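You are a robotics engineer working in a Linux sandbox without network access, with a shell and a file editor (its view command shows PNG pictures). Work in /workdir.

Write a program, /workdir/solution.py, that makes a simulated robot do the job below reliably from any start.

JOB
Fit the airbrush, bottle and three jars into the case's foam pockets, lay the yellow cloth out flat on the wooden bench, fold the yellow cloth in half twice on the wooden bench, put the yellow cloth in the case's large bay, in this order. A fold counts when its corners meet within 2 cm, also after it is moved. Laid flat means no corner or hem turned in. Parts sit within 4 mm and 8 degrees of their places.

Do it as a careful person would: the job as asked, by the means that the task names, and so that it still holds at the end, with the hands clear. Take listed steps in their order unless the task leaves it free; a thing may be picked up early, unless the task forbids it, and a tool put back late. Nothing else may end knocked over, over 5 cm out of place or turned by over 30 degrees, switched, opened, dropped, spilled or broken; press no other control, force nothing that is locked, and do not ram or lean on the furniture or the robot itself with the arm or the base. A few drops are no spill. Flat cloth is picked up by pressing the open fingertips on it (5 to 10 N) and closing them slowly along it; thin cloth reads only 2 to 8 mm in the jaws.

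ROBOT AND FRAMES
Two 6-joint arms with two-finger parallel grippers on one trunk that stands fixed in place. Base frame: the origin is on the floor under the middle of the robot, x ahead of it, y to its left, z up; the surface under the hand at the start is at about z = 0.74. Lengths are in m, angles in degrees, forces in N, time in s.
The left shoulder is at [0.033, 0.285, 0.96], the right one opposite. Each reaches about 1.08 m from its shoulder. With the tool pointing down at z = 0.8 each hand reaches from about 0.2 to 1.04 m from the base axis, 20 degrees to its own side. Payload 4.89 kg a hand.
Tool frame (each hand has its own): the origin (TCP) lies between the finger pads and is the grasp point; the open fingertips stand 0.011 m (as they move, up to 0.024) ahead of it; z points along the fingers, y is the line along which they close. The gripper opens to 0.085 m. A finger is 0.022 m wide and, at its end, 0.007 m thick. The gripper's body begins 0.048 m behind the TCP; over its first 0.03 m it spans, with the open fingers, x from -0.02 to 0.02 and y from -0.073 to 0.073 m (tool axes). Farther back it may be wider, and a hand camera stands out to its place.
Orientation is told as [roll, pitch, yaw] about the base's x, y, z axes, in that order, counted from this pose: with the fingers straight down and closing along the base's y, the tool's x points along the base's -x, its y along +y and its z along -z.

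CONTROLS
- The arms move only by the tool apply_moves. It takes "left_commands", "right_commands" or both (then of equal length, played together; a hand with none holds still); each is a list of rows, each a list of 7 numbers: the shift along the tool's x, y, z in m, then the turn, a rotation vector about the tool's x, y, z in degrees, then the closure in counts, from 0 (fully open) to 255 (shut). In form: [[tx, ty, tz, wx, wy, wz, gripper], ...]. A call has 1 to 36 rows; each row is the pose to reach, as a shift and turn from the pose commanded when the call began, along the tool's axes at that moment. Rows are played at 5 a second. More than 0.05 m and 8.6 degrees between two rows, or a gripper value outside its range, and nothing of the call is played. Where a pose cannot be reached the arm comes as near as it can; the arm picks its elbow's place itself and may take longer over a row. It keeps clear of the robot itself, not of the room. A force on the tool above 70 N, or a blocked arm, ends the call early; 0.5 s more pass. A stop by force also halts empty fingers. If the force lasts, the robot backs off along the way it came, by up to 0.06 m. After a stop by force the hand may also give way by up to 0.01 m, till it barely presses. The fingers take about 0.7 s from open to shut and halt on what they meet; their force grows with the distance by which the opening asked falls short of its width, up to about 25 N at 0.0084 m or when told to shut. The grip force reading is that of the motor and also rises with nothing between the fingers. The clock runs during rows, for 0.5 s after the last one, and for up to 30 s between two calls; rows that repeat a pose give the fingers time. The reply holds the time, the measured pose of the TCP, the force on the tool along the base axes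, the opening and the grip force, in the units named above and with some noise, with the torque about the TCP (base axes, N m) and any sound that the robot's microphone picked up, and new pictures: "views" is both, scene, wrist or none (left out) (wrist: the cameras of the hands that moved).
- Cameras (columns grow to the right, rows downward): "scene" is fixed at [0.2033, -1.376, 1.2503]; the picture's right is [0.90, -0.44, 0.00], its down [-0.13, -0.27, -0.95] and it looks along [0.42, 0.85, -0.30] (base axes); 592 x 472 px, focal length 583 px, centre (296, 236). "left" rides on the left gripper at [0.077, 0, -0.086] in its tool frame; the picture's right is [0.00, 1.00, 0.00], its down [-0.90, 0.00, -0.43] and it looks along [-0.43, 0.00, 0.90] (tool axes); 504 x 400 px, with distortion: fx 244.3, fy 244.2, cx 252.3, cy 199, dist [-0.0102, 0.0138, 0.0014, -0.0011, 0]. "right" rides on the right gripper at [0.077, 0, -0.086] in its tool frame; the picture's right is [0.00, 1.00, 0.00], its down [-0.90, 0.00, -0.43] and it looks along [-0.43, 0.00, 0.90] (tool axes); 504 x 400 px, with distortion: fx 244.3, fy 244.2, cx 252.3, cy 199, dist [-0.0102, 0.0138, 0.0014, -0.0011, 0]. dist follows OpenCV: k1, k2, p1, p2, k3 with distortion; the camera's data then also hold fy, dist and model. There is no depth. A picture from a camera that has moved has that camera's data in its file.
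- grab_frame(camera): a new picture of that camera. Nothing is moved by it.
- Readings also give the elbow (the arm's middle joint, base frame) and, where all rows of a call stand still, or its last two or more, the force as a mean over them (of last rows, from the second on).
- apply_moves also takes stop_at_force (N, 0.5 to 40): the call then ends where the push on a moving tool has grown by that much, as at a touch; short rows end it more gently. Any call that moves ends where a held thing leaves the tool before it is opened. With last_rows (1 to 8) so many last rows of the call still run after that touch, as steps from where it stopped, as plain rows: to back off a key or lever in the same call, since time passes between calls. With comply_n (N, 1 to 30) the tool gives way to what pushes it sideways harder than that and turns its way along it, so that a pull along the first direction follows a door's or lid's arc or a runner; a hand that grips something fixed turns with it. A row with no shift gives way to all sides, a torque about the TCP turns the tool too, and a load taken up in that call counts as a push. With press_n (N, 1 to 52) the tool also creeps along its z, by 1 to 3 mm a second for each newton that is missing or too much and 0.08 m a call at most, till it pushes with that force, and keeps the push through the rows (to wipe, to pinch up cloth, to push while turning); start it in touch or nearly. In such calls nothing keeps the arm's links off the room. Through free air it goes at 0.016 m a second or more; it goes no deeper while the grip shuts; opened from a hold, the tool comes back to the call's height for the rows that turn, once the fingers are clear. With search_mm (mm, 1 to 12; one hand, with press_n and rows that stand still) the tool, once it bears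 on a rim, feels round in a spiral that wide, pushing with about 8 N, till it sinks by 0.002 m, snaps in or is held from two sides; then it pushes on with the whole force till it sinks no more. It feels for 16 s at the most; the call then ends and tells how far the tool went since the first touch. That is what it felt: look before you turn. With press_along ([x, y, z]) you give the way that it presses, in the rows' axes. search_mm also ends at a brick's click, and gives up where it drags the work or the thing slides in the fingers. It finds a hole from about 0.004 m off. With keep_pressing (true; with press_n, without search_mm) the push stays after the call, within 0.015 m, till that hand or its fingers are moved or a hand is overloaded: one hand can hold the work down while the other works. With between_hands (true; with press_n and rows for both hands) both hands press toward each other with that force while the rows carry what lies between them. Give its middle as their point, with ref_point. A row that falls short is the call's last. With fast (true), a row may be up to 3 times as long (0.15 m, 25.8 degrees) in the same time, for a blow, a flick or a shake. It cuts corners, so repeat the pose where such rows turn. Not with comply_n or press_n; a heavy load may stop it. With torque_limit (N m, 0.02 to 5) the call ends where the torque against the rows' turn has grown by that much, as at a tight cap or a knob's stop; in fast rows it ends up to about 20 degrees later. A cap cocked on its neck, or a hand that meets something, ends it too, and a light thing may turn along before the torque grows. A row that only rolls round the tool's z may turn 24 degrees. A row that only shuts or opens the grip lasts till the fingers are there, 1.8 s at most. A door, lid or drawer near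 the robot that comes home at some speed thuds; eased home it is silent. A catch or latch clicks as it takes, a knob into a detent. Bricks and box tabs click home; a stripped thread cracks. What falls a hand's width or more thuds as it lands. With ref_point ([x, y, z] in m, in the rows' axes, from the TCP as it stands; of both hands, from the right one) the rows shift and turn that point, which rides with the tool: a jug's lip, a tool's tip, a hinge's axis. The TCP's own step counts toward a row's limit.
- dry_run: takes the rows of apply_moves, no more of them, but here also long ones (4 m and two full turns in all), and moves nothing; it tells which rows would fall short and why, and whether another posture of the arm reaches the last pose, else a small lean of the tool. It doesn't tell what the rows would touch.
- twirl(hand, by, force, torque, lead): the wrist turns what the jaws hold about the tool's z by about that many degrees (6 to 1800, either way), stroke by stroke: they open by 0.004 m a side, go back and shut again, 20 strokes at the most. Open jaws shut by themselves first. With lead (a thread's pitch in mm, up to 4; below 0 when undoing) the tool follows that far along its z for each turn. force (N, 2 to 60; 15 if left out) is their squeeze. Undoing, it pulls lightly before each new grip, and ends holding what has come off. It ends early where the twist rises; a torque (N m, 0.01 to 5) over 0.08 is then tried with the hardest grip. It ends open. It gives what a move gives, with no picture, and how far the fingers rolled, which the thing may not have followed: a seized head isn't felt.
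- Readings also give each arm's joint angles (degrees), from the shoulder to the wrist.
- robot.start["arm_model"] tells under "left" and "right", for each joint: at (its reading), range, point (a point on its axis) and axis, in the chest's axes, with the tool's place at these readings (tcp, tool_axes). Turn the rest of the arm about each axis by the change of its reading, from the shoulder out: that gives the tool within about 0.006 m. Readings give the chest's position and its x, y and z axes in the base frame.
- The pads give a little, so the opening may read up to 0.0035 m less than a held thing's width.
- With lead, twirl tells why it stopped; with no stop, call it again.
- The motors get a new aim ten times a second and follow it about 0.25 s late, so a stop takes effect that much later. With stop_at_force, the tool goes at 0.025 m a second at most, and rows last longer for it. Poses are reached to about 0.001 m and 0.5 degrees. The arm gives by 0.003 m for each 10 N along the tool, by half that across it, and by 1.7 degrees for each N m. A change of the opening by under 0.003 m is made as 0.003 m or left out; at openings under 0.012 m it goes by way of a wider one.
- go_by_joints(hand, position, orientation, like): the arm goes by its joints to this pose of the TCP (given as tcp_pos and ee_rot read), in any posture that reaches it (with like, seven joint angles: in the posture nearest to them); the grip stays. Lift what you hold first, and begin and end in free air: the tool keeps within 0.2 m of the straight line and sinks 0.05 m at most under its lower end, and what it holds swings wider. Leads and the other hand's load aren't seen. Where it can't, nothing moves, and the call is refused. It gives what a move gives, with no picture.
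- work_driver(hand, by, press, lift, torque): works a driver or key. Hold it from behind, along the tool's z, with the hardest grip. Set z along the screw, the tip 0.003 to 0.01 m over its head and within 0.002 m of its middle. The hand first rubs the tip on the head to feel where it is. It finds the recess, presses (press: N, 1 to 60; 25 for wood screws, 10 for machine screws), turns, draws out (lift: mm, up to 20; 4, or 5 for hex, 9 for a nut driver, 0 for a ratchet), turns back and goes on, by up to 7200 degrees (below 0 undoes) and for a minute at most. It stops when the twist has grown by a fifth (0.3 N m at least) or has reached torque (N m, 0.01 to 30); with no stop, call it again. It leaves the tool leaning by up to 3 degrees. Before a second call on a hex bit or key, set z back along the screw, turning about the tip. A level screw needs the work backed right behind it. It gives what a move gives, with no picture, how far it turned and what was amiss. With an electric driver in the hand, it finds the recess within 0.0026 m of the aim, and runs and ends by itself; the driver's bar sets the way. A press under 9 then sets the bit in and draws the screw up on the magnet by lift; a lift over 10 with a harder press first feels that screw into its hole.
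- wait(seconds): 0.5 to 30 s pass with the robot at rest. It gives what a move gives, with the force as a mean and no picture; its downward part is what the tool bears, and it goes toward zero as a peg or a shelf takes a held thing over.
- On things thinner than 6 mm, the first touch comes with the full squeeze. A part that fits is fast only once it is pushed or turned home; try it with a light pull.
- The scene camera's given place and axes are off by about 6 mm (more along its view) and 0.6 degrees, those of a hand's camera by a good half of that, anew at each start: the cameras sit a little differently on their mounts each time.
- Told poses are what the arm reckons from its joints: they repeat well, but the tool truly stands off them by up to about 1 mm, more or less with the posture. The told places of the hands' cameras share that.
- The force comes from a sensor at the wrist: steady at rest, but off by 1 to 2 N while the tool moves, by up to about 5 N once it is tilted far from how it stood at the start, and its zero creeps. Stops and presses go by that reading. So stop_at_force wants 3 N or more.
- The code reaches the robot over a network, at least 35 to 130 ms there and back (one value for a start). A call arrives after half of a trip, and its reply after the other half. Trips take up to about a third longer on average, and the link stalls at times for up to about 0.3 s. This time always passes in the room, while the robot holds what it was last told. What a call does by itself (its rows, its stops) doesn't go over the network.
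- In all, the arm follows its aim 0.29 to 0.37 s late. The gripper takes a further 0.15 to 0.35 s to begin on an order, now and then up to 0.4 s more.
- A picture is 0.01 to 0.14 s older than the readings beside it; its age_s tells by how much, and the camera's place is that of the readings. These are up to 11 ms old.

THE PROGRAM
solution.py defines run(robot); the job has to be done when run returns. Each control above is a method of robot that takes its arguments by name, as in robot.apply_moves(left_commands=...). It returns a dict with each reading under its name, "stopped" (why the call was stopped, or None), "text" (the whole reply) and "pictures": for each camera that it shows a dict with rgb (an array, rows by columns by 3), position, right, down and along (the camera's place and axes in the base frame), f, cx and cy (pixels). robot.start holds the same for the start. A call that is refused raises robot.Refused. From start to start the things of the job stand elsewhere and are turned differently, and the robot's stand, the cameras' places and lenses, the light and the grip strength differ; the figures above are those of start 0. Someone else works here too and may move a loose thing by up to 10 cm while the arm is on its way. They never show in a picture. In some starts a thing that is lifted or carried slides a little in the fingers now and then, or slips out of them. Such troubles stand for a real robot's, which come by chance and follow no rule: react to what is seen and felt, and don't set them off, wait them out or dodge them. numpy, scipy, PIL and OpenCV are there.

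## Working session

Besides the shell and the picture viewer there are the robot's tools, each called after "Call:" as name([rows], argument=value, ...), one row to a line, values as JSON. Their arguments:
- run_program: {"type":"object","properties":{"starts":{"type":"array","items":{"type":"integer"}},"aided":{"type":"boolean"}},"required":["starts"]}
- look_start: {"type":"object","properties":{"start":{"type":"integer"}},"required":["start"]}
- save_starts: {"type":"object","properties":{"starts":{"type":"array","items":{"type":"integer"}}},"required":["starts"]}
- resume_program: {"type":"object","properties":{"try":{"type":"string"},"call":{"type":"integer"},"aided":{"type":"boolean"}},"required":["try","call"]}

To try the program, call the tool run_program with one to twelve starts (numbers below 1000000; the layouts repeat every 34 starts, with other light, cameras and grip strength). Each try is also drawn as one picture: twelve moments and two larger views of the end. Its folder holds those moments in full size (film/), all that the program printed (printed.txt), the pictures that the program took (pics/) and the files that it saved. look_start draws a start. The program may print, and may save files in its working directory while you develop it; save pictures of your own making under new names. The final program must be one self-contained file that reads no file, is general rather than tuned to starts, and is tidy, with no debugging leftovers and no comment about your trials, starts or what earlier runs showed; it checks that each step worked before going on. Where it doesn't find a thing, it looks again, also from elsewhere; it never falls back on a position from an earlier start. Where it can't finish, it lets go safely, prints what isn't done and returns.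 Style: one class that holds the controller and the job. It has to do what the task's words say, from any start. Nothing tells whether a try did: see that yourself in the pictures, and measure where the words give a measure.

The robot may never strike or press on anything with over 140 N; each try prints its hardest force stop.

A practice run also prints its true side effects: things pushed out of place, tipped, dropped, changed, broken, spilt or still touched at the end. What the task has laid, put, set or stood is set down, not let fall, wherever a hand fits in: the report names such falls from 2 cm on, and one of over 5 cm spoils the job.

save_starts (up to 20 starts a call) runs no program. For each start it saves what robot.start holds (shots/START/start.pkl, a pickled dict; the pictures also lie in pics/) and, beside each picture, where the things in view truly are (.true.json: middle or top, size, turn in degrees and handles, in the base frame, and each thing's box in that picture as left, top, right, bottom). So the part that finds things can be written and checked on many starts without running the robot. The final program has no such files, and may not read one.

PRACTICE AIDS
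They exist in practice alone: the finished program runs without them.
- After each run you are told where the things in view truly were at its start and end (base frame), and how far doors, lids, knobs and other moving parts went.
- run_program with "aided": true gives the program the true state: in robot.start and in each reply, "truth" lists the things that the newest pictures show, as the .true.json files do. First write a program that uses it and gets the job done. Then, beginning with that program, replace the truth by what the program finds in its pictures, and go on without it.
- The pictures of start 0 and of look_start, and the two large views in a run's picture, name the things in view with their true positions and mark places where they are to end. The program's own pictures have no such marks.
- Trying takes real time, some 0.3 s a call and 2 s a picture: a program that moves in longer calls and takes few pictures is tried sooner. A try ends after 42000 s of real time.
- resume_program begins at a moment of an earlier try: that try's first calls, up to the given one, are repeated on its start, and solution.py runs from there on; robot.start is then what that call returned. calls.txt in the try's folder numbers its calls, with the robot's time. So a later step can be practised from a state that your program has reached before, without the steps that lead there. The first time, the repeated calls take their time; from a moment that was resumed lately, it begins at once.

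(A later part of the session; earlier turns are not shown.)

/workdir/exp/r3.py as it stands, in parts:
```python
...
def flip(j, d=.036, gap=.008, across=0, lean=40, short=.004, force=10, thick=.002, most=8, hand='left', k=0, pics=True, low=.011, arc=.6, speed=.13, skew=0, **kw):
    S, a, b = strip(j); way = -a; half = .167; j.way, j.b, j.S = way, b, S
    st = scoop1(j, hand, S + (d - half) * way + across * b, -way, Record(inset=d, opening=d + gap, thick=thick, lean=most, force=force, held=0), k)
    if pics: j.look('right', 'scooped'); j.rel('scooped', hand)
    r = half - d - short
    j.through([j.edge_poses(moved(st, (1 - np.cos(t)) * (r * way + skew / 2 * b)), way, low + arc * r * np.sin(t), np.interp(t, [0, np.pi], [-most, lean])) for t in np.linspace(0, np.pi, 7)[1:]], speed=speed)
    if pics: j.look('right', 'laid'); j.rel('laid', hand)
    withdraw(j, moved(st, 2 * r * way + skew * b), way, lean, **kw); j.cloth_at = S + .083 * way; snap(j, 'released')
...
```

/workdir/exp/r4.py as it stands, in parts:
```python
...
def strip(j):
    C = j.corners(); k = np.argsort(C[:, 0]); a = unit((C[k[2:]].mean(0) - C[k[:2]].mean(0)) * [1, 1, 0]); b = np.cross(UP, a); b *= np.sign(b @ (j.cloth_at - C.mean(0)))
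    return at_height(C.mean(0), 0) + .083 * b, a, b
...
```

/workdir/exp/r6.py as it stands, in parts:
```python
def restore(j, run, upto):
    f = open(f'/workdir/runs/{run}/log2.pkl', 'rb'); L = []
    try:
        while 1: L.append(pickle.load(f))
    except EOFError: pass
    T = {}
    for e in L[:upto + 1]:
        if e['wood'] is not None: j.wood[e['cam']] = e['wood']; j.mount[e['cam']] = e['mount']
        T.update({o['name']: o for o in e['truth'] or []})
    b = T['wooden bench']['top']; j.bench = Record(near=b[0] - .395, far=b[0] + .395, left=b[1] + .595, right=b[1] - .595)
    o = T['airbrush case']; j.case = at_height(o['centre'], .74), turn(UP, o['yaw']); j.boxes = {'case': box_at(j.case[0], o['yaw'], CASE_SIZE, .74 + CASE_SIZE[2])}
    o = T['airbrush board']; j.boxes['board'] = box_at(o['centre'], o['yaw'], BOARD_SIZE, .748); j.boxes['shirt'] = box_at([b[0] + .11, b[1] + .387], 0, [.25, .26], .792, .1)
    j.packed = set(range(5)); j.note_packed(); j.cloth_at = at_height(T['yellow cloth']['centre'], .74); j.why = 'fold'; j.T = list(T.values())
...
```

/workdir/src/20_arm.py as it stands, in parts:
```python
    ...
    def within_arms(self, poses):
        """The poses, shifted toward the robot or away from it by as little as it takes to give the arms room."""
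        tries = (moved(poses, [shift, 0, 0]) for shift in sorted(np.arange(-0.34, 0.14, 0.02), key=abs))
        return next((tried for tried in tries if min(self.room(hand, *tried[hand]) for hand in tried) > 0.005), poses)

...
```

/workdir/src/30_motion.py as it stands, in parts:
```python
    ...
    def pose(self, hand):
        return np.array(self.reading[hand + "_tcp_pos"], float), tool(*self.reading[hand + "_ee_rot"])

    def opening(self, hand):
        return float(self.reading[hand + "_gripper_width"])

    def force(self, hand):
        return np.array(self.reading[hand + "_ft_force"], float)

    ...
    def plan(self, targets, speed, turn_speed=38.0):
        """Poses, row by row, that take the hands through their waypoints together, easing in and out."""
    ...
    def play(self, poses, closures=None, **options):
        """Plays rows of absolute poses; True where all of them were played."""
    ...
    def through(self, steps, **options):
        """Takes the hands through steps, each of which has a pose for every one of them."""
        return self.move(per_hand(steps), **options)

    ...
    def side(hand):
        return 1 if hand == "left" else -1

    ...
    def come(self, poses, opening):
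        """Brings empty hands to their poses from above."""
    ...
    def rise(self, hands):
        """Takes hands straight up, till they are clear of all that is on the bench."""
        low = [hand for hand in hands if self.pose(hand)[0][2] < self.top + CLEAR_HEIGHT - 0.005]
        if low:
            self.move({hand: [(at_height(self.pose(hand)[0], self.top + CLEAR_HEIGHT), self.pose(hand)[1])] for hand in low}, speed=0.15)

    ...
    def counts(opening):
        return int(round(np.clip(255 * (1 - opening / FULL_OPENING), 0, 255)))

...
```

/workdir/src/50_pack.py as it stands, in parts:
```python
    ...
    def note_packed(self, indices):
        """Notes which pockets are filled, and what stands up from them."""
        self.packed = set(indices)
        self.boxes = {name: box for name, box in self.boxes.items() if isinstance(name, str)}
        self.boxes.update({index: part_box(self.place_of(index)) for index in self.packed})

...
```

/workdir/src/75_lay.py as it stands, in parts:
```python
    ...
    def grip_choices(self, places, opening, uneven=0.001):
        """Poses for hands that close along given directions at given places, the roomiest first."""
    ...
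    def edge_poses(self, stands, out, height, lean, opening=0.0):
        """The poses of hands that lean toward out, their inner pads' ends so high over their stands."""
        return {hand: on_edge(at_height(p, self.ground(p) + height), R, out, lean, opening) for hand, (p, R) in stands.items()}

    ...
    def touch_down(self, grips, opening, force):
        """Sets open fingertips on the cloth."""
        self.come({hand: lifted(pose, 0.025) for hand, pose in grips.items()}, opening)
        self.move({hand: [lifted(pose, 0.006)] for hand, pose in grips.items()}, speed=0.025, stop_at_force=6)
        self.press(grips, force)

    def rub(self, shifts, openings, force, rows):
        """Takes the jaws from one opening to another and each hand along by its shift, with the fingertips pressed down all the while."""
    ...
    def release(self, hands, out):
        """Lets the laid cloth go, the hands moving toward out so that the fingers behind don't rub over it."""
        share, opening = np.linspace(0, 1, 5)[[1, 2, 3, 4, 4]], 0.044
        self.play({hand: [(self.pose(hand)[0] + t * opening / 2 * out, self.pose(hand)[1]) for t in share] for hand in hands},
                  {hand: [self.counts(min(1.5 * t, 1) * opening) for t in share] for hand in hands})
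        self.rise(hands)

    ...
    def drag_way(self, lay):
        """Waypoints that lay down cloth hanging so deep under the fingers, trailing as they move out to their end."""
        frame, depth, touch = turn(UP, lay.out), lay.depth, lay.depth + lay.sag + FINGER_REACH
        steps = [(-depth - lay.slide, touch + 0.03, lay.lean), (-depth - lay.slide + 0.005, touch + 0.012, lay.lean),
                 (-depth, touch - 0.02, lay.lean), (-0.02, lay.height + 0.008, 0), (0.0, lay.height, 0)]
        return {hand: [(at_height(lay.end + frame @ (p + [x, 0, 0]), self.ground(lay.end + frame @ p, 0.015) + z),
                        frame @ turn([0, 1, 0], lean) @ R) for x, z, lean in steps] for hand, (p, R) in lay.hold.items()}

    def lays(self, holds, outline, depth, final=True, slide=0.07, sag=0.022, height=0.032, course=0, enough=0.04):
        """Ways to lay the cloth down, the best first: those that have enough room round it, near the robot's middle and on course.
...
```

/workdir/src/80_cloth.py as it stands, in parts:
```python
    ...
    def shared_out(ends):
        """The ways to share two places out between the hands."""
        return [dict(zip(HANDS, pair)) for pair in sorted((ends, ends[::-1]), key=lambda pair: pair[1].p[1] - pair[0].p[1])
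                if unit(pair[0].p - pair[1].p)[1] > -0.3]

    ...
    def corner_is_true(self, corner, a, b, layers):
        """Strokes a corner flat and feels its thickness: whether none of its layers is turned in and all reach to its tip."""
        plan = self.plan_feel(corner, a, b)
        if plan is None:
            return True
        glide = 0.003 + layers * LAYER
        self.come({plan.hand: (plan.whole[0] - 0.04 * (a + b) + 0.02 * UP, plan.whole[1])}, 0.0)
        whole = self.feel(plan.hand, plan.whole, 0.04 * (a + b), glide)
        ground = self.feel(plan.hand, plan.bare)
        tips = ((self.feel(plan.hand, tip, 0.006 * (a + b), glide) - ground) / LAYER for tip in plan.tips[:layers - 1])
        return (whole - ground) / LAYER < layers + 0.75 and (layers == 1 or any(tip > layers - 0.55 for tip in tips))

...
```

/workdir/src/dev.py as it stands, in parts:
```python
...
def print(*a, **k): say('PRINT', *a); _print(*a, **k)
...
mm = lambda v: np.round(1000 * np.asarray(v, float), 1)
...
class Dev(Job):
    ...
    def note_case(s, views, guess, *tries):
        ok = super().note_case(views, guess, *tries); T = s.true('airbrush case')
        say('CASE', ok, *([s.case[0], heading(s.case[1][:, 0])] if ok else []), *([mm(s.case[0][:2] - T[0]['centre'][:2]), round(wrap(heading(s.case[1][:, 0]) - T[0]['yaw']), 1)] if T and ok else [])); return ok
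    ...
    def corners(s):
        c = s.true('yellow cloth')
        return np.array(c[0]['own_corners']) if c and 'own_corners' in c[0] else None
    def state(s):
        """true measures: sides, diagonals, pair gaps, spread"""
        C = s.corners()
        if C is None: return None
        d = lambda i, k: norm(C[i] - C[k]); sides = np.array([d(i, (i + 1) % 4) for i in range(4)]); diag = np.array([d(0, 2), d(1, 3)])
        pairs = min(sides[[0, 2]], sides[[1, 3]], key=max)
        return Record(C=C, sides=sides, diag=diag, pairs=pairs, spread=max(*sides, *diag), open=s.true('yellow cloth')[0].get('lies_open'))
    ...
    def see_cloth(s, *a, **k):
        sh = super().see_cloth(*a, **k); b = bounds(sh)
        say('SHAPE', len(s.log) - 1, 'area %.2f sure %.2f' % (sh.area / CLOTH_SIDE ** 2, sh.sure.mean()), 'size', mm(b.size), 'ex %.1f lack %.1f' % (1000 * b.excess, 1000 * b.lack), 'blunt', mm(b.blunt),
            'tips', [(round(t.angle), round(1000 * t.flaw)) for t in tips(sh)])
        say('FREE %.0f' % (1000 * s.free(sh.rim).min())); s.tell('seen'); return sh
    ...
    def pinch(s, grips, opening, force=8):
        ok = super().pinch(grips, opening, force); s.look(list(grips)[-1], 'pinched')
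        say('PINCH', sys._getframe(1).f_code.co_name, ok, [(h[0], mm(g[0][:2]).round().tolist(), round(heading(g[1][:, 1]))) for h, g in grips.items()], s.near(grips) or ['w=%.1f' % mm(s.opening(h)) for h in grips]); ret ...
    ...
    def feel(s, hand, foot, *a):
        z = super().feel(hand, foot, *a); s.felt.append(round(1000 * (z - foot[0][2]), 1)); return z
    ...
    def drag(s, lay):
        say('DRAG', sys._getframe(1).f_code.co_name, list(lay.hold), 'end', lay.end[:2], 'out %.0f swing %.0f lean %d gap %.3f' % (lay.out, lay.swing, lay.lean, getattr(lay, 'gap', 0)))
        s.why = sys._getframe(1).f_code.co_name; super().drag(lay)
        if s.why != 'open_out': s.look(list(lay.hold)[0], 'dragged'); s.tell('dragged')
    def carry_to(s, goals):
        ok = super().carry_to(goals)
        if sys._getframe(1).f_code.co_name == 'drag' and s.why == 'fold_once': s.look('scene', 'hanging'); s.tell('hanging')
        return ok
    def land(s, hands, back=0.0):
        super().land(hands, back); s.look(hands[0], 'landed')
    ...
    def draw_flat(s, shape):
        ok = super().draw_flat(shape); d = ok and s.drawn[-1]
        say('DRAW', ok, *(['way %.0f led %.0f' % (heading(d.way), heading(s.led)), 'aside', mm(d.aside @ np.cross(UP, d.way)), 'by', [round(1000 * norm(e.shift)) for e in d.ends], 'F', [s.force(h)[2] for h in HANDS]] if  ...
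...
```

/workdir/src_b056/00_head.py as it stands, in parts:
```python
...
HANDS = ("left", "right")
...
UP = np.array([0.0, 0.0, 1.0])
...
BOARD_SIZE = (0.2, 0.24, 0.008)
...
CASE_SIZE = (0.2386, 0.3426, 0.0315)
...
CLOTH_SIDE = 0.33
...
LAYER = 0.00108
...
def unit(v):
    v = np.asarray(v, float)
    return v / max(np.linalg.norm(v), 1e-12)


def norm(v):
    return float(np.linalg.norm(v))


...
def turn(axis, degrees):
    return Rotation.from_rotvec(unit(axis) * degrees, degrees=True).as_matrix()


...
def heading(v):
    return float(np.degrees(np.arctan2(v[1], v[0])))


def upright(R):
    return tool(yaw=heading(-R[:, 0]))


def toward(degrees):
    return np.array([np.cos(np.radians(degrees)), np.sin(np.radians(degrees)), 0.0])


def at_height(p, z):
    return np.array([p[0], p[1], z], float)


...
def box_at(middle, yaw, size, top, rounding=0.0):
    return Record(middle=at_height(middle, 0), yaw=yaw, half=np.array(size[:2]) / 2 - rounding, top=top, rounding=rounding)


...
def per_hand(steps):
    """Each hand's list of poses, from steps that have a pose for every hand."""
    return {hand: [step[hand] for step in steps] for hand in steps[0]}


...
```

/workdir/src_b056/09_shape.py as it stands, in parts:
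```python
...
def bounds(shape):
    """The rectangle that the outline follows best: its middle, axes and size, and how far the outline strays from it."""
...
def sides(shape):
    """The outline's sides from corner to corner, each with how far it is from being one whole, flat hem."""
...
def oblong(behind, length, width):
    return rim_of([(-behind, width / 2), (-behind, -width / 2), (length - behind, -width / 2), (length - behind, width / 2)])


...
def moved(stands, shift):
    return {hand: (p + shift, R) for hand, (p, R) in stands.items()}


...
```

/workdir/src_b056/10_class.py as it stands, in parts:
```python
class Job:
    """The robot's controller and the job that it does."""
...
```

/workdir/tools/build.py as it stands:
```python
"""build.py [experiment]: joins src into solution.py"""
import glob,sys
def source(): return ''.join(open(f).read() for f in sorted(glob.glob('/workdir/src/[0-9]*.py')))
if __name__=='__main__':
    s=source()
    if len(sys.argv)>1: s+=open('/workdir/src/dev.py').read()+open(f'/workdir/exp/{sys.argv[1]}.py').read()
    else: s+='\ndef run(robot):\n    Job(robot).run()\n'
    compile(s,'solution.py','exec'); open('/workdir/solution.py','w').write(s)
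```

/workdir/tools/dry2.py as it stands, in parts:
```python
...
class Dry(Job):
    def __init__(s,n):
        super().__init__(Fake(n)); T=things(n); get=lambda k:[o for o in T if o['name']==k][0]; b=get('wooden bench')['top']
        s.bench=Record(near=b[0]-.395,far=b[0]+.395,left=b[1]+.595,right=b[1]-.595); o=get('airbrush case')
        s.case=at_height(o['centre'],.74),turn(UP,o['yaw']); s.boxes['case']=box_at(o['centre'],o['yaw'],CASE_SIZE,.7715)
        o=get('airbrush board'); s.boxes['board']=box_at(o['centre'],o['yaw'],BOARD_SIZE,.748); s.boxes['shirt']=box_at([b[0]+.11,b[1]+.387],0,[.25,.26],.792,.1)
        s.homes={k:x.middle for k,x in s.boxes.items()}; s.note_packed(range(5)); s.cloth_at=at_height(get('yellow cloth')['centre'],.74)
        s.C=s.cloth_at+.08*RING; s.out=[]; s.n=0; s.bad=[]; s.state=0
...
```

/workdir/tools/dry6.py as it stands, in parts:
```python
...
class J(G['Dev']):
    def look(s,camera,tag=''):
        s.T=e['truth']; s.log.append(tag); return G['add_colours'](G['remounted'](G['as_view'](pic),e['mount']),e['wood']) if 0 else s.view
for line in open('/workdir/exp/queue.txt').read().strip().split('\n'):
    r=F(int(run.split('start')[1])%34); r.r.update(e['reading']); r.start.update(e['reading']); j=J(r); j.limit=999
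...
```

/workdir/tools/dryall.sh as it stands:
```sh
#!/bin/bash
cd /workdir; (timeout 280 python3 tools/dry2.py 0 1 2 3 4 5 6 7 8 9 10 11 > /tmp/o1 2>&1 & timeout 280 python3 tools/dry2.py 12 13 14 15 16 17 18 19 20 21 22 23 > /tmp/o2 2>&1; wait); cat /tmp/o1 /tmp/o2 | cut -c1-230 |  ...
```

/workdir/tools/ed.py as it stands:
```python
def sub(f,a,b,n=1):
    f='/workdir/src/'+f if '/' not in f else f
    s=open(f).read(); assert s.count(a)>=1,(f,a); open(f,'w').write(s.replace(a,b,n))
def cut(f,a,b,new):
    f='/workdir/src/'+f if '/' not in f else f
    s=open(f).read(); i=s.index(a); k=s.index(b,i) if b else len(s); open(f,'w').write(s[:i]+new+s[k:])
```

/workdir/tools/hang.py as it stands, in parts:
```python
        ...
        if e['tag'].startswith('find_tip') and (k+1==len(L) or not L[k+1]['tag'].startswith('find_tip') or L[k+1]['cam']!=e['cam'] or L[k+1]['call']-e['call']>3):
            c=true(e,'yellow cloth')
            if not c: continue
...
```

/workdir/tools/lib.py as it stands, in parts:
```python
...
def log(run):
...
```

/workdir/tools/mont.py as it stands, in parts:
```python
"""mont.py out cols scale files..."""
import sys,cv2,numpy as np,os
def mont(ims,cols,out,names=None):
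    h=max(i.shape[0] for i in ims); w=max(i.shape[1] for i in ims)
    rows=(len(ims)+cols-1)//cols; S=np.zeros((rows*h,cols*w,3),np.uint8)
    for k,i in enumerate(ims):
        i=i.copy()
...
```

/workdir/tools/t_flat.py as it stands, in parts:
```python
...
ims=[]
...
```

View /workdir/v/a.png

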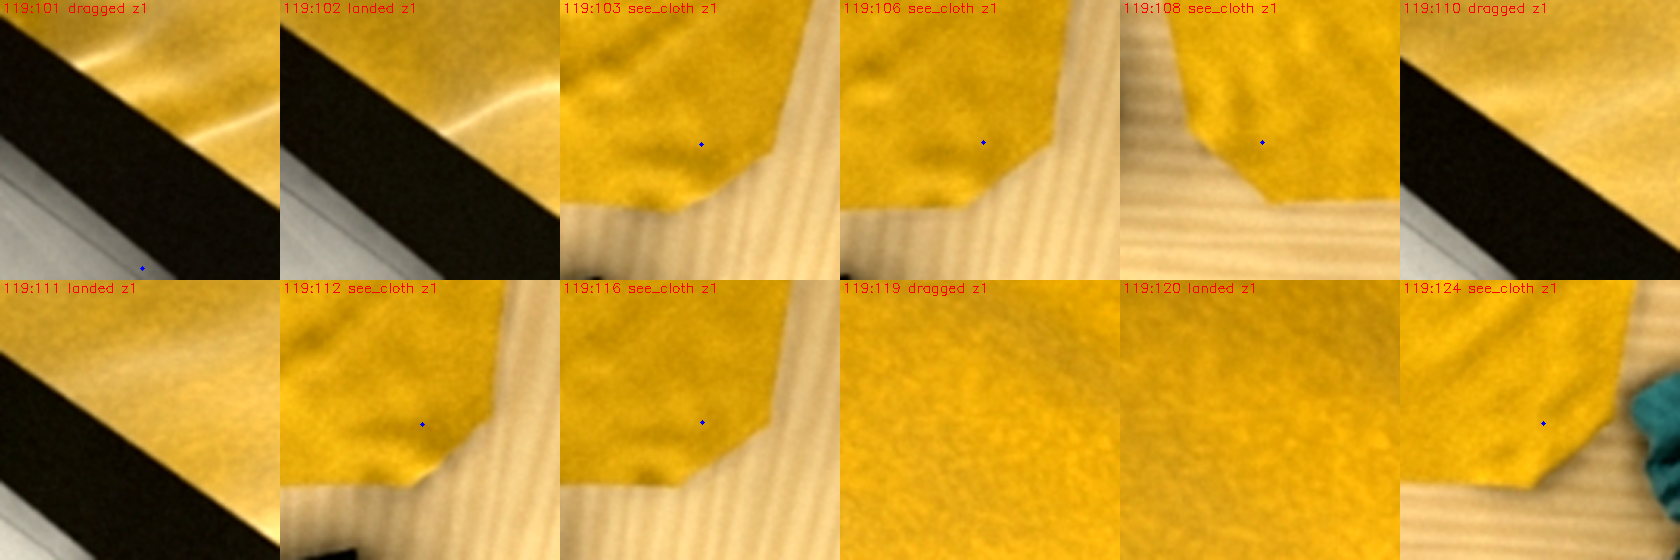

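```bash
cd /workdir && for s in 045_start82 045_start91 056_start119; do echo == $s; grep -E "^(PINCH spread|DRAG spread|TUG True)" runs/$s/dev.txt | head -12 | sed -E 's/\[\(.*\)\]//' | cut -c1-150; done; rm -f v/a.png; timeout 60 python3 - <<'EOF'
exec(open('/workdir/tools/lib.py').read())
for r in ('045_start82','045_start91'):
    L=log(r); print(r,[(k,e['tag'][:7]) for k,e in enumerate(L) if e['tag'][:4] in('see_','land','drag','pinc')][:24])
EOF
```

```text
== 045_start82
PINCH spread True  l c0 [25. -4. 47.] w=2.8
DRAG spread ['left', 'right'] end [0.6325 0.0625] out 0 swing 56 lean 0 gap 0.018
PINCH spread True  l c3 [-11.   2.  43.] w=4.4 | r c2 [-19.  10.  35.] w=2.8
DRAG spread ['left', 'right'] end [0.645  0.0625] out 0 swing -90 lean 0 gap 0.018
TUG True way 180 led 0 fault 10 by 84 
PINCH spread True  l c0 [ 18. -21.  47.] w=2.4 | r c1 [21. 25. 47.] w=2.4
DRAG spread ['left', 'right'] end [0.495  0.0625] out -180 swing 2 lean 22 gap 0.018
== 045_start91
PINCH spread True  l c2 [ 18. -12.  37.] w=2.7
DRAG spread ['left', 'right'] end [0.4385 0.0625] out -180 swing -72 lean 0 gap 0.019
TUG True way 2 led -180 fault 1 by 84 
TUG True way -2 led -180 fault 0 by 85 
PINCH spread True  l c3 [-17.  -4.  41.] w=3.0 | r c0 [16. -1. 37.] w=3.0
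DRAG spread ['left', 'right'] end [0.826  0.0375] out -10 swing -8 lean 0 gap 0.025
TUG True way 166 led -10 fault 3 by 99 
PINCH spread True  l c3 [-25.  10.   6.] w=10.3
DRAG spread ['left', 'right'] end [0.4385 0.0625] out -180 swing -73 lean 0 gap 0.019
PINCH spread True  l c1 [18. 24. 48.] w=2.3 | r c0 [-18.  16.  24.] w=3.0
DRAG spread ['left', 'right'] end [0.826  0.0375] out -10 swing -90 lean 0 gap 0.025
TUG True way 170 led -10 fault 5 by 95 
== 056_start119
PINCH spread True  l c3 [ 19. -10.  37.] w=2.3
DRAG spread ['left', 'right'] end [0.5115 0.15  ] out -180 swing -46 lean 22 gap 0.045
TUG True way -178 led -180 fault 4 by 77 
PINCH spread True  l c3 [  5. -28.  34.] w=2.3 | r c2 [19. 11. 37.] w=2.3
DRAG spread ['left', 'right'] end [0.524 0.15 ] out -180 swing -2 lean 22 gap 0.044
TUG True way -10 led -180 fault 26 by 71 
TUG True way -180 led -180 fault 1 by 99 
PINCH spread True  l c0 [-14.  25.  45.] w=2.3 | r c3 [20.  7. 40.] w=2.3
DRAG spread ['left', 'right'] end [0.524 0.15 ] out -180 swing 90 lean 22 gap 0.044
TUG True way 13 led -180 fault 30 by 80 
TUG True way -178 led -180 fault 3 by 95 
PINCH spread True  l c2 [-16. -12.  37.] w=2.3 | r c3 [20. -8. 39.] w=2.9
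045_start82 [(69, 'see_clo'), (70, 'pinched'), (79, 'see_clo'), (80, 'pinched'), (81, 'dragged'), (82, 'landed'), (83, 'see_clo'), (84, 'pinched'), (85, 'dragged'), (86, 'landed'), (87, 'see_clo'), (88, 'see_clo'), (89, 'see_clo'), (90, 'see_clo'), (91, 'see_clo'), (92, 'pinched'), (93, 'dragged'), (94, 'landed'), (95, 'see_clo'), (96, 'see_clo'), (97, 'see_clo'), (98, 'pinched'), (100, 'dragged'), (101, 'see_clo')]
045_start91 [(69, 'see_clo'), (70, 'pinched'), (79, 'see_clo'), (80, 'pinched'), (81, 'dragged'), (82, 'landed'), (83, 'see_clo'), (84, 'see_clo'), (85, 'see_clo'), (86, 'see_clo'), (87, 'see_clo'), (88, 'pinched'), (89, 'dragged'), (90, 'landed'), (91, 'see_clo'), (92, 'see_clo'), (93, 'see_clo'), (94, 'see_clo'), (95, 'pinched'), (97, 'dragged'), (98, 'see_clo'), (101, 'see_clo'), (102, 'pinched'), (116, 'see_clo')]
```

```bash
cd /workdir && python3 - <<'EOF'
exec(open('tools/ed.py').read())
sub('80_cloth.py','''        glide = 0.003 + layers * LAYER
        self.come({plan.hand: (plan.whole[0] - 0.04 * (a + b) + 0.02 * UP, plan.whole[1])}, 0.0)
        whole = self.feel(plan.hand, plan.whole, 0.04 * (a + b), glide)
''','''        glide, stroke = 0.003 + layers * LAYER, (0.04 if layers == 1 else 0.008) * (a + b)
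        self.come({plan.hand: (plan.whole[0] - stroke + 0.02 * UP, plan.whole[1])}, 0.0)
        whole = self.feel(plan.hand, plan.whole, stroke, glide)
''')
EOF
cat > exp/r7.py <<'EOF'
def restore(j, run, upto):
    f = open(f'/workdir/runs/{run}/log2.pkl', 'rb'); L = []
    try:
        while 1: L.append(pickle.load(f))
    except EOFError: pass
    T = {}
    for e in L[:upto + 1]:
        if e['wood'] is not None: j.wood[e['cam']] = e['wood']; j.mount[e['cam']] = e['mount']
        T.update({o['name']: o for o in e['truth'] or []})
    b = T['wooden bench']['top']; j.bench = Record(near=b[0] - .395, far=b[0] + .395, left=b[1] + .595, right=b[1] - .595)
    o = T['airbrush case']; j.case = at_height(o['centre'], .74), turn(UP, o['yaw']); j.boxes = {'case': box_at(j.case[0], o['yaw'], CASE_SIZE, .74 + CASE_SIZE[2])}
    o = T['airbrush board']; j.boxes['board'] = box_at(o['centre'], o['yaw'], BOARD_SIZE, .748); j.boxes['shirt'] = box_at([b[0] + .11, b[1] + .387], 0, [.25, .26], .792, .1)
    j.packed = set(range(5)); j.note_packed(range(5)); j.cloth_at = at_height(T['yellow cloth']['centre'], .74); j.why = 'fold'; j.T = list(T.values()); j.led = toward(180)
short = lambda v: str(np.round(1000 * np.asarray(v)).astype(int).tolist()).replace(' ', '')
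def show(j, tag, cam='scene'):
    j.look(cam, tag); t = j.state()
    print(tag, short(t.C - .74 * UP), 'sides', short(t.sides), t.open)
def ear(j, k):
    """the crease's middle, the way in, and the flap's depth"""
    C = j.corners(); nominal = C[k - 1] + C[(k + 1) % 4] - C[(k + 2) % 4]; u = unit((C[(k + 2) % 4] - nominal) * [1, 1, 0])
    return at_height((nominal + C[k]) / 2, .74), u, norm((nominal - C[k])[:2]) / 2
def fingers(j, places, closing, opening=0.0):
    """grips for one or two places"""
    if len(places) == 1: options = [{h: (places[0], closing)} for h in sorted(HANDS, key=lambda h: abs(norm(places[0] - j.arms[h].base) - .6))]
    else: options = [dict(zip(HANDS, [(p, closing) for p in pair])) for pair in sorted((places, places[::-1]), key=lambda pair: pair[1][1] - pair[0][1])]
    return next(g for o in options for g in j.grip_choices(o, opening, .009))
def slide(j, places, closing, shift, force, opening=0.0, rows=9, tag='slid'):
    g = fingers(j, places, closing, opening); j.touch_down(g, opening, force); F0 = [j.force(h) for h in g]
    j.rub(dict.fromkeys(g, shift), (opening, opening), force, rows); print(list(g), 'F', [(j.force(h) - f).round(1).tolist() for h, f in zip(g, F0)])
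    j.rise(g); show(j, tag, list(g)[0])
def experiment(j):
    name = '/workdir/exp/q%s.txt' % os.getcwd().split('start')[1]
    q = open(name).read().strip().split('\n'); open(name, 'w').write('\n'.join(q[1:]))
    j.limit = 2500; j.R = lambda run, k: restore(j, run, k); exec(q[0], dict(globals(), j=j)); print('real', round(time.time() - j.t0))
EOF
cat > exp/q119.txt <<'EOF'
j.R('056_start119',108); show(j,'start'); c,u,d=ear(j,1); print(short(c),short(d)); slide(j,[c+.024*u],u,.06*u,6); c,u2,d=ear(j,1); Job.see_cloth(j,.41,1)
EOF
cat > exp/q117.txt <<'EOF'
j.R('056_start117',89); show(j,'start'); sh=j.see_cloth(.41,1); print(short(bounds(sh).corners))
EOF
sed -e "s#open('/workdir/exp/queue.txt')#open('/workdir/exp/q%s.txt'%run.split('start')[1])#" tools/dry6.py > tools/dry7.py
python3 tools/build.py r7 && timeout 200 python3 tools/dry7.py 056_start119 108; timeout 200 python3 tools/dry7.py 056_start117 89; grep -E "look (108|89) " runs/056_start119/dev.txt runs/056_start117/dev.txt; timeout 500 bash tools/dryall.sh 2>&1 | tail -30 | cut -c1-200
```

```text
start [[705,327,2],[669,47,1],[385,-21,5],[371,311,2]] sides [282,292,332,334] 0.98
[694,21,740] 36
['left'] F [[0.0, 0.0, 0.0]]
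slid [[705,327,2],[669,47,1],[385,-21,5],[371,311,2]] sides [282,292,332,334] 0.98
ok
start [[839,-23,1],[804,307,1],[512,277,1],[548,-52,1]] sides [332,294,331,292] 0.93
[[816,311,0],[507,273,0],[546,-52,0],[855,-15,0]]
ok
runs/056_start119/dev.txt:  look 89 right find_tip find_tip call 394
runs/056_start119/dev.txt:  look 108 left see_cloth see_cloth call 522
runs/056_start117/dev.txt:  look 89 left see_cloth see_cloth call 468
runs/056_start117/dev.txt:  look 108 left landed call 610
0 405 cpu 11 Pb38|open2:10/10 44|spre2:-180/-62L 40|draw1|free 33|fold2:-90/0 8|pat|turn -180|stow('r',69,0)|apex r-40/-12 []
1 450 cpu 11 Pb38|Pc117|open2:10/10 40|spre2:-180/-62L 47|draw1|free 43|fold2:-90/0 8|pat|turn -180|stow('l',-85,0)|apex r-40/-12|Pc117 []
2 394 cpu 10 open2:0/0 63|spre2:-180/-52 16|draw1|free 14|fold2:-90/0 15|pat|turn 0|stow('r',94,0)|apex r-45/-4 []
3 408 cpu 12 Pb38|open2:20/20 46|spre2:170/-82L 16|draw1|free 13|fold2:-90/10 13|pat|turn 0|stow('l',-104,0)|apex r-45/-4 []
4 392 cpu 12 open2:-10/-10 43|spre2:-180/-42L 32|draw1|free 28|fold2:-90/0 20|pat|turn 0|stow('l',-94,0)|apex r-45/-4 []
5 443 cpu 12 Pb38|Pc62|open2:-180/0 42|spre2:-10/42 27|draw1|free 25|fold2:-90/10 12|pat|turn -180|stow('r',-65,-180)|apex r-45/-4|Pc62 []
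6 392 cpu 12 open2:0/0 41|spre2:-180/-52L 1|draw1|free -2|fold2:-90/0 12|pat|turn -180|stow('r',87,0)|apex r-40/-12 []
7 440 cpu 11 Pb38|Pc41|open2:-180/0 41|spre2:0/52 30|draw1|free 37|fold2:-90/0 15|pat|turn -180|stow('r',85,0)|apex r-40/-12|Pc41 []
8 445 cpu 11 Pb38|Pc115|open2:0/0 62|spre2:-180/-52 32|draw1|free 30|fold2:-90/0 10|pat|turn 0|stow('l',-79,0)|apex r-45/-4|Pc115 [('move/take_tip/find_diagonal', -0.017)]
9 451 cpu 12 Pb38|Pc122|open2:20/20 48|spre2:-180/-72L 53|draw1|free 57|fold2:-90/0 8|pat|turn -180|stow('r',89,-180)|apex r-45/-4|Pc122 []
10 406 cpu 12 Pb38|open2:0/0 40|spre2:-180/-52L -22|draw0|tug1/78|free 15|fold2:-90/4 14|pat|turn -180|stow('r',78,0)|apex r-40/-12 []
11 435 cpu 13 Pb38|Pc48|open2:-10/-10 41|spre2:-180/-42L 22|draw1|free 15|fold2:-90/0 21|pat|turn 0|stow('r',105,0)|apex r-45/-5|Pc48 []
12 393 cpu 12 open2:0/0 53|spre2:-180/-52L 3|draw1|free 12|fold2:90/0 15|pat|turn -180|stow('r',-68,0)|apex r-45/-4 []
13 395 cpu 10 open2:0/0 55|spre2:170/-62L 26|draw1|free 19|fold2:-90/10 14|pat|turn -180|stow('r',-16,-180)|apex r-45/-5 []
14 442 cpu 12 Pb38|Pc57|open2:-180/0 43|spre2:0/52 43|draw1|free 39|fold2:90/0 30|pat|turn -180|stow('r',-71,0)|apex r-45/-4|Pc57 [('move/take_tip/find_diagonal', 0.003)]
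15 399 cpu 12 open2:-10/-10 52|spre2:-180/-42L 44|draw1|free 40|fold2:-90/0 17|pat|turn 0|stow('l',-177,0)|apex r-45/-5 []
16 441 cpu 13 Pb38|Pc51|open2:0/0 41|spre2:-180/-52L 3|draw1|free 6|fold2:-90/0 15|pat|turn -180|stow('r',87,0)|apex r-40/-12|Pc51 []
17 392 cpu 12 open2:-10/-10 41|spre2:-180/-42L 28|draw1|free 26|fold2:-90/0 9|pat|turn 0|stow('r',105,0)|apex r-45/-5 []
18 442 cpu 12 Pb38|Pc40|open2:-180/0 41|spre2:0/52 32|draw1|free 32|fold2:-90/0 12|pat|turn 0|stow('r',98,0)|apex r-45/-4|Pc40 []
19 394 cpu 11 open2:-180/0 41|spre2:0/52 27|draw1|free 23|fold2:90/0 15|pat|turn -180|stow('r',-97,0)|apex r-45/-4 []
20 442 cpu 12 Pb38|Pc59|open2:-180/0 42|spre2:0/52 42|draw1|free 42|fold2:-90/0 15|pat|turn -180|stow('r',-77,-180)|apex r-45/-4|Pc59 []
21 454 cpu 12 Pb38|Pc130|open2:-10/-10 78|spre2:-180/-42L 39|draw1|free 34|fold2:-90/0 13|pat|turn 0|stow('l',-80,0)|apex r-45/-4|Pc130 [('move/take_tip/find_diagonal', -0.017)]
22 394 cpu 12 open2:-10/-10 52|spre2:-180/-42L 19|draw1|free 16|fold2:-90/0 10|pat|turn -180|stow('r',81,0)|apex r-40/-12 []
23 438 cpu 13 Pb38|Pc39|open2:20/20 41|spre2:-180/32L 36|draw1|free 32|fold2:90/0 21|pat|turn -180|stow('r',-92,0)|apex r-45/-4|Pc39 []
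```

```bash
cd /workdir && python3 - <<'EOF'
exec(open('tools/ed.py').read())
s=open('exp/r7.py').read()
s=s.replace("def fingers(",'''def hem(j, a, b, inset, offsets=(.11, -.11)):
    """places so far inside the line of two true corners, and the way in"""
    C = at_height(j.corners().mean(0), .74), *[at_height(j.corners()[k], .74) for k in (a, b)]; line = unit(C[1] - C[2]); u = np.cross(UP, line); u *= np.sign(u @ (C[0] - C[1]))
    return [(C[1] + C[2]) / 2 + inset * u + o * line for o in offsets], u
def fingers(''')
open('exp/r7.py','w').write(s)
EOF
cat > exp/q117.txt <<'EOF'
j.R('056_start117',89); show(j,'start'); P,u=hem(j,0,1,.002,(.14,-.14)); slide(j,P,u,.045*u,6); Job.see_cloth(j,.41,1)
EOF
python3 tools/build.py r7 && timeout 200 python3 tools/dry7.py 056_start117 89
```

```text
start [[839,-23,1],[804,307,1],[512,277,1],[548,-52,1]] sides [332,294,331,292] 0.93
['left', 'right'] F [[0.0, 0.0, 0.0], [0.0, 0.0, 0.0]]
slid [[839,-23,1],[804,307,1],[512,277,1],[548,-52,1]] sides [332,294,331,292] 0.93
ok
```

Call:
resume_program(try="056_start117", call=468, aided=true)

```text
start 117: the program ran to its end; ended at 861 s after 13 calls; force stops 0; side effects: none; picture: runs/057_start117/film.png
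truly, at the start (base frame, m): airbrush case middle [0.509, -0.21, 0.755], turned -87.0 degrees; airbrush middle [0.376, 0.407, 0.754], turned -33.0 degrees; mixing jar middle [0.659, 0.483, 0.756], turned 92.0 degrees; mixing jar middle [0.5, 0.583, 0.756], turned 2.0 degrees; mixing jar middle [0.449, 0.517, 0.771], turned -25.0 degrees; cleaner bottle middle [0.596, 0.287, 0.759], turned -180.0 degrees; yellow cloth middle [0.486, 0.148, 0.77], its own corners [[0.464, 0.147, 0.741], [0.546, 0.064, 0.75], [0.505, 0.217, 0.792], [0.466, 0.274, 0.741]], 19% lying open; wooden bench top [0.695, 0.095, 0.74], turned -90.0 degrees; case's large bay top [0.575, -0.207, 0.744], turned -87.0 degrees; airbrush board middle [0.498, 0.445, 0.744], turned -89.0 degrees; teal club t-shirt middle [0.797, 0.482, 0.784], its own corners (two of the hem, then the upper outer ends) [[0.703, 0.474, 0.743], [0.808, 0.502, 0.742], [0.716, 0.354, 0.752], [0.728, 0.542, 0.741]], the middle of its top edge [0.907, 0.451, 0.744], 12% lying open
truly, at the end (base frame, m): airbrush case middle [0.508, -0.21, 0.755], turned -87.0 degrees; airbrush middle [0.378, -0.212, 0.759], turned -88.0 degrees; mixing jar middle [0.438, -0.126, 0.775], turned 127.0 degrees; mixing jar middle [0.44, -0.182, 0.775], turned 14.0 degrees; mixing jar middle [0.443, -0.238, 0.775], turned -142.0 degrees; cleaner bottle middle [0.444, -0.298, 0.794], turned -121.0 degrees; yellow cloth middle [0.681, 0.128, 0.743], its own corners [[0.797, -0.028, 0.741], [0.763, 0.303, 0.741], [0.512, 0.278, 0.741], [0.548, -0.052, 0.741]], 81% lying open; wooden bench top [0.695, 0.095, 0.74], turned -90.0 degrees; case's large bay top [0.574, -0.207, 0.744], turned -87.0 degrees; hut roof middle [0.618, -0.645, 0.772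], turned -90.0 degrees; end wall middle [0.69, -0.645, 0.776], turned -90.0 degrees; door wall middle [0.742, -0.645, 0.776], turned -90.0 degrees; hut parts board middle [0.72, -0.645, 0.75], turned -90.0 degrees
start [[839,-23,1],[804,307,1],[512,277,1],[548,-52,1]] sides [332,294,331,292] 0.93
['left', 'right'] F [[4.4, -0.8, 0.7], [4.3, 2.0, 0.2]]
slid [[797,-28,1],[763,303,1],[512,278,1],[548,-52,1]] sides [333,252,332,250] 0.81
real 61
```

Call:
resume_program(try="056_start119", call=522, aided=true)

```text
start 119: the program ran to its end; ended at 943 s after 13 calls; force stops 0; side effects: none; picture: runs/058_start119/film.png
truly, at the start (base frame, m): airbrush case middle [0.581, -0.252, 0.755], turned -165.0 degrees; airbrush middle [0.428, 0.506, 0.756], turned -48.0 degrees; mixing jar middle [0.711, 0.419, 0.756], turned -81.0 degrees; mixing jar middle [0.467, 0.288, 0.756], turned 5.0 degrees; mixing jar middle [0.614, 0.507, 0.771], turned 23.0 degrees; cleaner bottle middle [0.589, 0.357, 0.79], turned 179.0 degrees; yellow cloth middle [0.633, 0.134, 0.765], its own corners [[0.607, 0.151, 0.742], [0.653, 0.045, 0.744], [0.642, 0.211, 0.77], [0.608, 0.241, 0.741]], 18% lying open; wooden bench top [0.745, 0.095, 0.74], turned -90.0 degrees; case's large bay top [0.597, -0.315, 0.744], turned -165.0 degrees; teal club t-shirt middle [0.847, 0.482, 0.784], its own corners (two of the hem, then the upper outer ends) [[0.753, 0.474, 0.743], [0.858, 0.502, 0.742], [0.766, 0.354, 0.752], [0.778, 0.542, 0.741]], the middle of its top edge [0.957, 0.451, 0.744], 12% lying open; airbrush board middle [0.541, 0.434, 0.744], turned -92.0 degrees
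truly, at the end (base frame, m): airbrush case middle [0.58, -0.253, 0.755], turned -165.0 degrees; airbrush middle [0.55, -0.127, 0.759], turned -165.0 degrees; mixing jar middle [0.594, -0.182, 0.775], turned -160.0 degrees; mixing jar middle [0.649, -0.167, 0.775], turned 16.0 degrees; mixing jar middle [0.539, -0.196, 0.775], turned -174.0 degrees; cleaner bottle middle [0.481, -0.209, 0.794], turned -1.0 degrees; yellow cloth middle [0.541, 0.159, 0.743], its own corners [[0.705, 0.327, 0.742], [0.634, 0.083, 0.741], [0.385, -0.021, 0.744], [0.371, 0.311, 0.742]], 91% lying open; wooden bench top [0.745, 0.095, 0.74], turned -90.0 degrees; case's large bay top [0.597, -0.317, 0.744], turned -165.0 degrees; hut roof middle [0.668, -0.645, 0.772], turned -90.0 degrees; end wall middle [0.74, -0.645, 0.776], turned -90.0 degrees
start [[705,327,2],[669,47,1],[385,-21,5],[371,311,2]] sides [282,292,332,334] 0.98
[694,21,740] 36
['left'] F [[3.5, -1.8, -1.3]]
slid [[705,327,2],[634,83,1],[385,-21,4],[371,311,2]] sides [254,270,332,334] 0.91
real 35
```

```bash
cd /workdir && ls runs | tail -3 && rm -f v/a.png && RES=.0012 N=2 timeout 100 python3 tools/t_flat.py 057:117:2 058:119:2 && echo ok; grep -E "^SHAPE|rub" runs/057_start117/dev.txt runs/058_start119/dev.txt | cut -c1-330
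```

```text
056_start123
057_start117
058_start119
ok
runs/057_start117/dev.txt:   [7 853/46] l [0.7614, 0.2765, 0.7661] [-0.4, 0.0, 96.3] w=0.0 F=[2.0, -0.3, 7.2] T=[0.1, 0.01, -0.01] | r [0.7909, -0.0022, 0.7667] [-0.3, -0.2, 95.9] w=0.0 F=[2.5, 2.0, 5.8] T=[-0.23, 0.03, 0.01] play_pressing rub lee 0.047 
runs/058_start119/dev.txt:   [7 937/26] l [0.6324, 0.0766, 0.7657] [-0.8, 0.0, 47.8] w=0.0 F=[0.2, -1.8, 5.9] T=[0.07, -0.18, 0.0] play_pressing rub lee 0.057 
```

View /workdir/v/a.png

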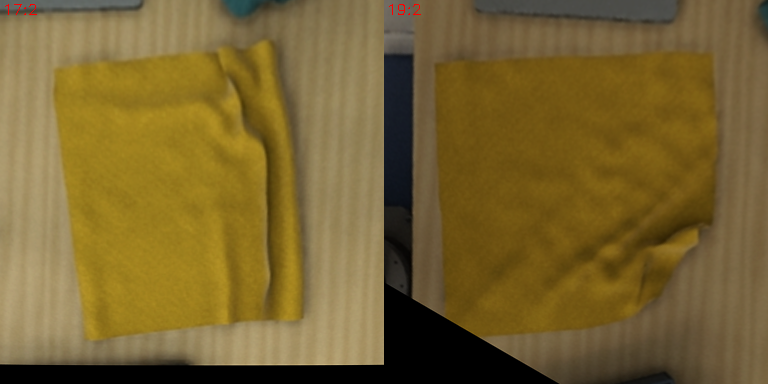

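```bash
cd /workdir && python3 - <<'EOF'
s=open('exp/r7.py').read()
s=s.replace("def experiment(",'''def flip(j, way, side_in=.016, hem_in=.014, pinch=.05, rel='lean', lean=40, h=.011, wide=.024, fwd=.075, depth=.27, scoop=False):
    """takes the hem that lies toward way, and lays the cloth down turned over"""
    sh = Job.see_cloth(j, .41, 1); side = max(sides(sh), key=lambda s: -s.inward @ way); corners = j.shared_out(side.ends)[0]; inward = side.inward
    line = unit(corners['left'].p - corners['right'].p)
    places = {h_: (corners[h_].p - j.side(h_) * side_in * line + (hem_in + pinch / 2) * inward, inward) for h_ in HANDS}
    choices = j.grip_choices(places, pinch)[:2]
    lay = next(filter(j.can_lay, j.lays([(g, heading(inward)) for g in choices], oblong(depth - .02, CLOTH_SIDE + .05, CLOTH_SIDE), depth, height=.05))); grips = lay.grips
    print('lay out', lay.out, 'swing %.0f gap %.3f' % (lay.swing, lay.gap), Job.pinch(j, grips, pinch), [mm(j.opening(h_)) for h_ in HANDS])
    start = {hand: w[0] for hand, w in j.drag_way(lay).items()}
    onward = ((start["left"][0] + start["right"][0] - grips["left"][0] - grips["right"][0]) / 2 + 0.14 * inward) / 2
    j.through([j.within_arms({hand: (at_height(p + shift, j.top + z), R) for hand, (p, R) in grips.items()}) for shift, z in ((0.08 * inward, 0.17), (onward, depth + 0.05))], speed=.17)
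    Job.carry_to(j, start); show(j, 'hanging'); Job.drag(j, lay); out = toward(lay.out); j.led = out
    stands = {h_: (at_height(j.pose(h_)[0], .74), upright(j.pose(h_)[1])) for h_ in HANDS}
    if rel == 'lean':
        j.through([j.edge_poses(moved(stands, .02 * out), out, h, lean)], speed=.08); j.look('left', 'leaned')
        widths = [wide / 3, 2 * wide / 3] + [wide] * 11
        off = [j.edge_poses(moved(stands, (.02 + fwd * t) * out), -out, h, np.interp(t, [0, .8], [-lean, 0]), w) for t, w in zip(np.clip(np.arange(-4, 9) / 8, 0, 1), widths)]
        j.play(per_hand(off), {h_: [j.counts(w) for w in widths] for h_ in HANDS}); j.rise(HANDS)
    if rel == 'plain': Job.land(j, HANDS, .02 * out); j.release(HANDS, out)
    j.cloth_at = lay.end - .09 * out; j.see_cloth(.41, 1); show(j, 'flipped', 'left')
def steps(j, n):
    for _ in range(n):
        sh = j.see_cloth(.41, 1); ok = j.draw_flat(sh); show(j, 'drawn %s' % ok)
def experiment(''')
open('exp/r7.py','w').write(s)
EOF
echo "j.R('056_start117',89); flip(j,toward(180))" > exp/q117.txt; echo "j.R('056_start119',108); flip(j,toward(180),side_in=.06)" > exp/q119.txt
python3 tools/build.py r7 && timeout 200 python3 tools/dry7.py 056_start117 89 | cut -c1-150; timeout 200 python3 tools/dry7.py 056_start119 108 | cut -c1-150; grep -n "def upright" -A4 src/*.py
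```

```text
lay out 0 swing -7 gap 0.044 True [np.float64(2.0), np.float64(2.0)]
hanging [[839,-23,1],[804,307,1],[512,277,1],[548,-52,1]] sides [332,294,331,292] 0.93
flipped [[839,-23,1],[804,307,1],[512,277,1],[548,-52,1]] sides [332,294,331,292] 0.93
ok
move through lee -1.000 
flip <module> lee -1.000 
lay out 0 swing -2 gap 0.042 True [np.float64(2.0), np.float64(2.0)]
hanging [[705,327,2],[669,47,1],[385,-21,5],[371,311,2]] sides [282,292,332,334] 0.98
flipped [[705,327,2],[669,47,1],[385,-21,5],[371,311,2]] sides [282,292,332,334] 0.98
ok
src/00_head.py:95:def upright(R):
src/00_head.py-96-    return tool(yaw=heading(-R[:, 0]))
src/00_head.py-97-
src/00_head.py-98-
src/00_head.py-99-def toward(degrees):
```

```bash
cd /workdir && echo "j.R('056_start117',89); flip(j,toward(180),lean=15,h=.007,fwd=.05,wide=.016)" > exp/q117.txt; timeout 200 python3 tools/dry7.py 056_start117 89 | cut -c1-150
```

```text
lay out 0 swing -7 gap 0.044 True [np.float64(2.0), np.float64(2.0)]
hanging [[839,-23,1],[804,307,1],[512,277,1],[548,-52,1]] sides [332,294,331,292] 0.93
flipped [[839,-23,1],[804,307,1],[512,277,1],[548,-52,1]] sides [332,294,331,292] 0.93
ok
```

Call:
resume_program(try="056_start119", call=522, aided=true)

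```text
start 119: the program ran to its end; ended at 975 s after 26 calls; force stops 0; side effects: none; picture: runs/059_start119/film.png
truly, at the start (base frame, m): airbrush case middle [0.581, -0.252, 0.755], turned -165.0 degrees; airbrush middle [0.428, 0.506, 0.756], turned -48.0 degrees; mixing jar middle [0.711, 0.419, 0.756], turned -81.0 degrees; mixing jar middle [0.467, 0.288, 0.756], turned 5.0 degrees; mixing jar middle [0.614, 0.507, 0.771], turned 23.0 degrees; cleaner bottle middle [0.589, 0.357, 0.79], turned 179.0 degrees; yellow cloth middle [0.633, 0.134, 0.765], its own corners [[0.607, 0.151, 0.742], [0.653, 0.045, 0.744], [0.642, 0.211, 0.77], [0.608, 0.241, 0.741]], 18% lying open; wooden bench top [0.745, 0.095, 0.74], turned -90.0 degrees; case's large bay top [0.597, -0.315, 0.744], turned -165.0 degrees; teal club t-shirt middle [0.847, 0.482, 0.784], its own corners (two of the hem, then the upper outer ends) [[0.753, 0.474, 0.743], [0.858, 0.502, 0.742], [0.766, 0.354, 0.752], [0.778, 0.542, 0.741]], the middle of its top edge [0.957, 0.451, 0.744], 12% lying open; airbrush board middle [0.541, 0.434, 0.744], turned -92.0 degrees
truly, at the end (base frame, m): airbrush case middle [0.58, -0.253, 0.755], turned -165.0 degrees; airbrush middle [0.55, -0.127, 0.759], turned -165.0 degrees; mixing jar middle [0.594, -0.182, 0.775], turned -160.0 degrees; mixing jar middle [0.649, -0.167, 0.775], turned 16.0 degrees; mixing jar middle [0.539, -0.196, 0.775], turned -174.0 degrees; cleaner bottle middle [0.481, -0.209, 0.794], turned -1.0 degrees; yellow cloth middle [0.567, 0.161, 0.743], its own corners [[0.42, 0.34, 0.741], [0.429, 0.039, 0.772], [0.664, -0.015, 0.756], [0.649, 0.313, 0.743]], 85% lying open; wooden bench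 top [0.745, 0.095, 0.74], turned -90.0 degrees; case's large bay top [0.597, -0.317, 0.744], turned -165.0 degrees; hut roof middle [0.668, -0.645, 0.772], turned -90.0 degrees; end wall middle [0.74, -0.645, 0.776], turned -90.0 degrees
lay out 0 swing -2 gap 0.042 True [np.float64(2.1), np.float64(2.3)]
hanging [[355,314,53],[307,37,50],[284,0,316],[289,304,336]] sides [281,270,305,291] 0.12
flipped [[420,340,1],[429,39,32],[664,-15,16],[649,313,3]] sides [303,242,329,231] 0.85
real 148
```

Call:
resume_program(try="056_start117", call=468, aided=true)

```text
start 117: the program ran to its end; ended at 889 s after 25 calls; force stops 0; side effects: none; picture: runs/060_start117/film.png
truly, at the start (base frame, m): airbrush case middle [0.509, -0.21, 0.755], turned -87.0 degrees; airbrush middle [0.376, 0.407, 0.754], turned -33.0 degrees; mixing jar middle [0.659, 0.483, 0.756], turned 92.0 degrees; mixing jar middle [0.5, 0.583, 0.756], turned 2.0 degrees; mixing jar middle [0.449, 0.517, 0.771], turned -25.0 degrees; cleaner bottle middle [0.596, 0.287, 0.759], turned -180.0 degrees; yellow cloth middle [0.486, 0.148, 0.77], its own corners [[0.464, 0.147, 0.741], [0.546, 0.064, 0.75], [0.505, 0.217, 0.792], [0.466, 0.274, 0.741]], 19% lying open; wooden bench top [0.695, 0.095, 0.74], turned -90.0 degrees; case's large bay top [0.575, -0.207, 0.744], turned -87.0 degrees; airbrush board middle [0.498, 0.445, 0.744], turned -89.0 degrees; teal club t-shirt middle [0.797, 0.482, 0.784], its own corners (two of the hem, then the upper outer ends) [[0.703, 0.474, 0.743], [0.808, 0.502, 0.742], [0.716, 0.354, 0.752], [0.728, 0.542, 0.741]], the middle of its top edge [0.907, 0.451, 0.744], 12% lying open
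truly, at the end (base frame, m): airbrush case middle [0.508, -0.21, 0.755], turned -87.0 degrees; airbrush middle [0.378, -0.212, 0.759], turned -88.0 degrees; mixing jar middle [0.438, -0.126, 0.775], turned 127.0 degrees; mixing jar middle [0.44, -0.182, 0.775], turned 14.0 degrees; mixing jar middle [0.443, -0.238, 0.775], turned -142.0 degrees; cleaner bottle middle [0.444, -0.298, 0.794], turned -121.0 degrees; yellow cloth middle [0.607, 0.137, 0.742], its own corners [[0.434, -0.011, 0.754], [0.488, 0.321, 0.757], [0.716, 0.294, 0.746], [0.658, -0.037, 0.743]], 83% lying open; wooden bench top [0.695, 0.095, 0.74], turned -90.0 degrees; case's large bay top [0.574, -0.207, 0.744], turned -87.0 degrees; hut roof middle [0.618, -0.645, 0.772], turned -90.0 degrees; end wall middle [0.69, -0.645, 0.776], turned -90.0 degrees; door wall middle [0.742, -0.645, 0.776], turned -90.0 degrees; hut parts board middle [0.72, -0.645, 0.75], turned -90.0 degrees
lay out 0 swing -7 gap 0.043 True [np.float64(2.7), np.float64(2.4)]
hanging [[328,-38,55],[342,295,60],[338,295,310],[338,-38,288]] sides [333,250,334,233] 0.1
flipped [[434,-11,14],[488,321,17],[716,294,6],[658,-37,3]] sides [336,230,336,226] 0.83
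real 152
```

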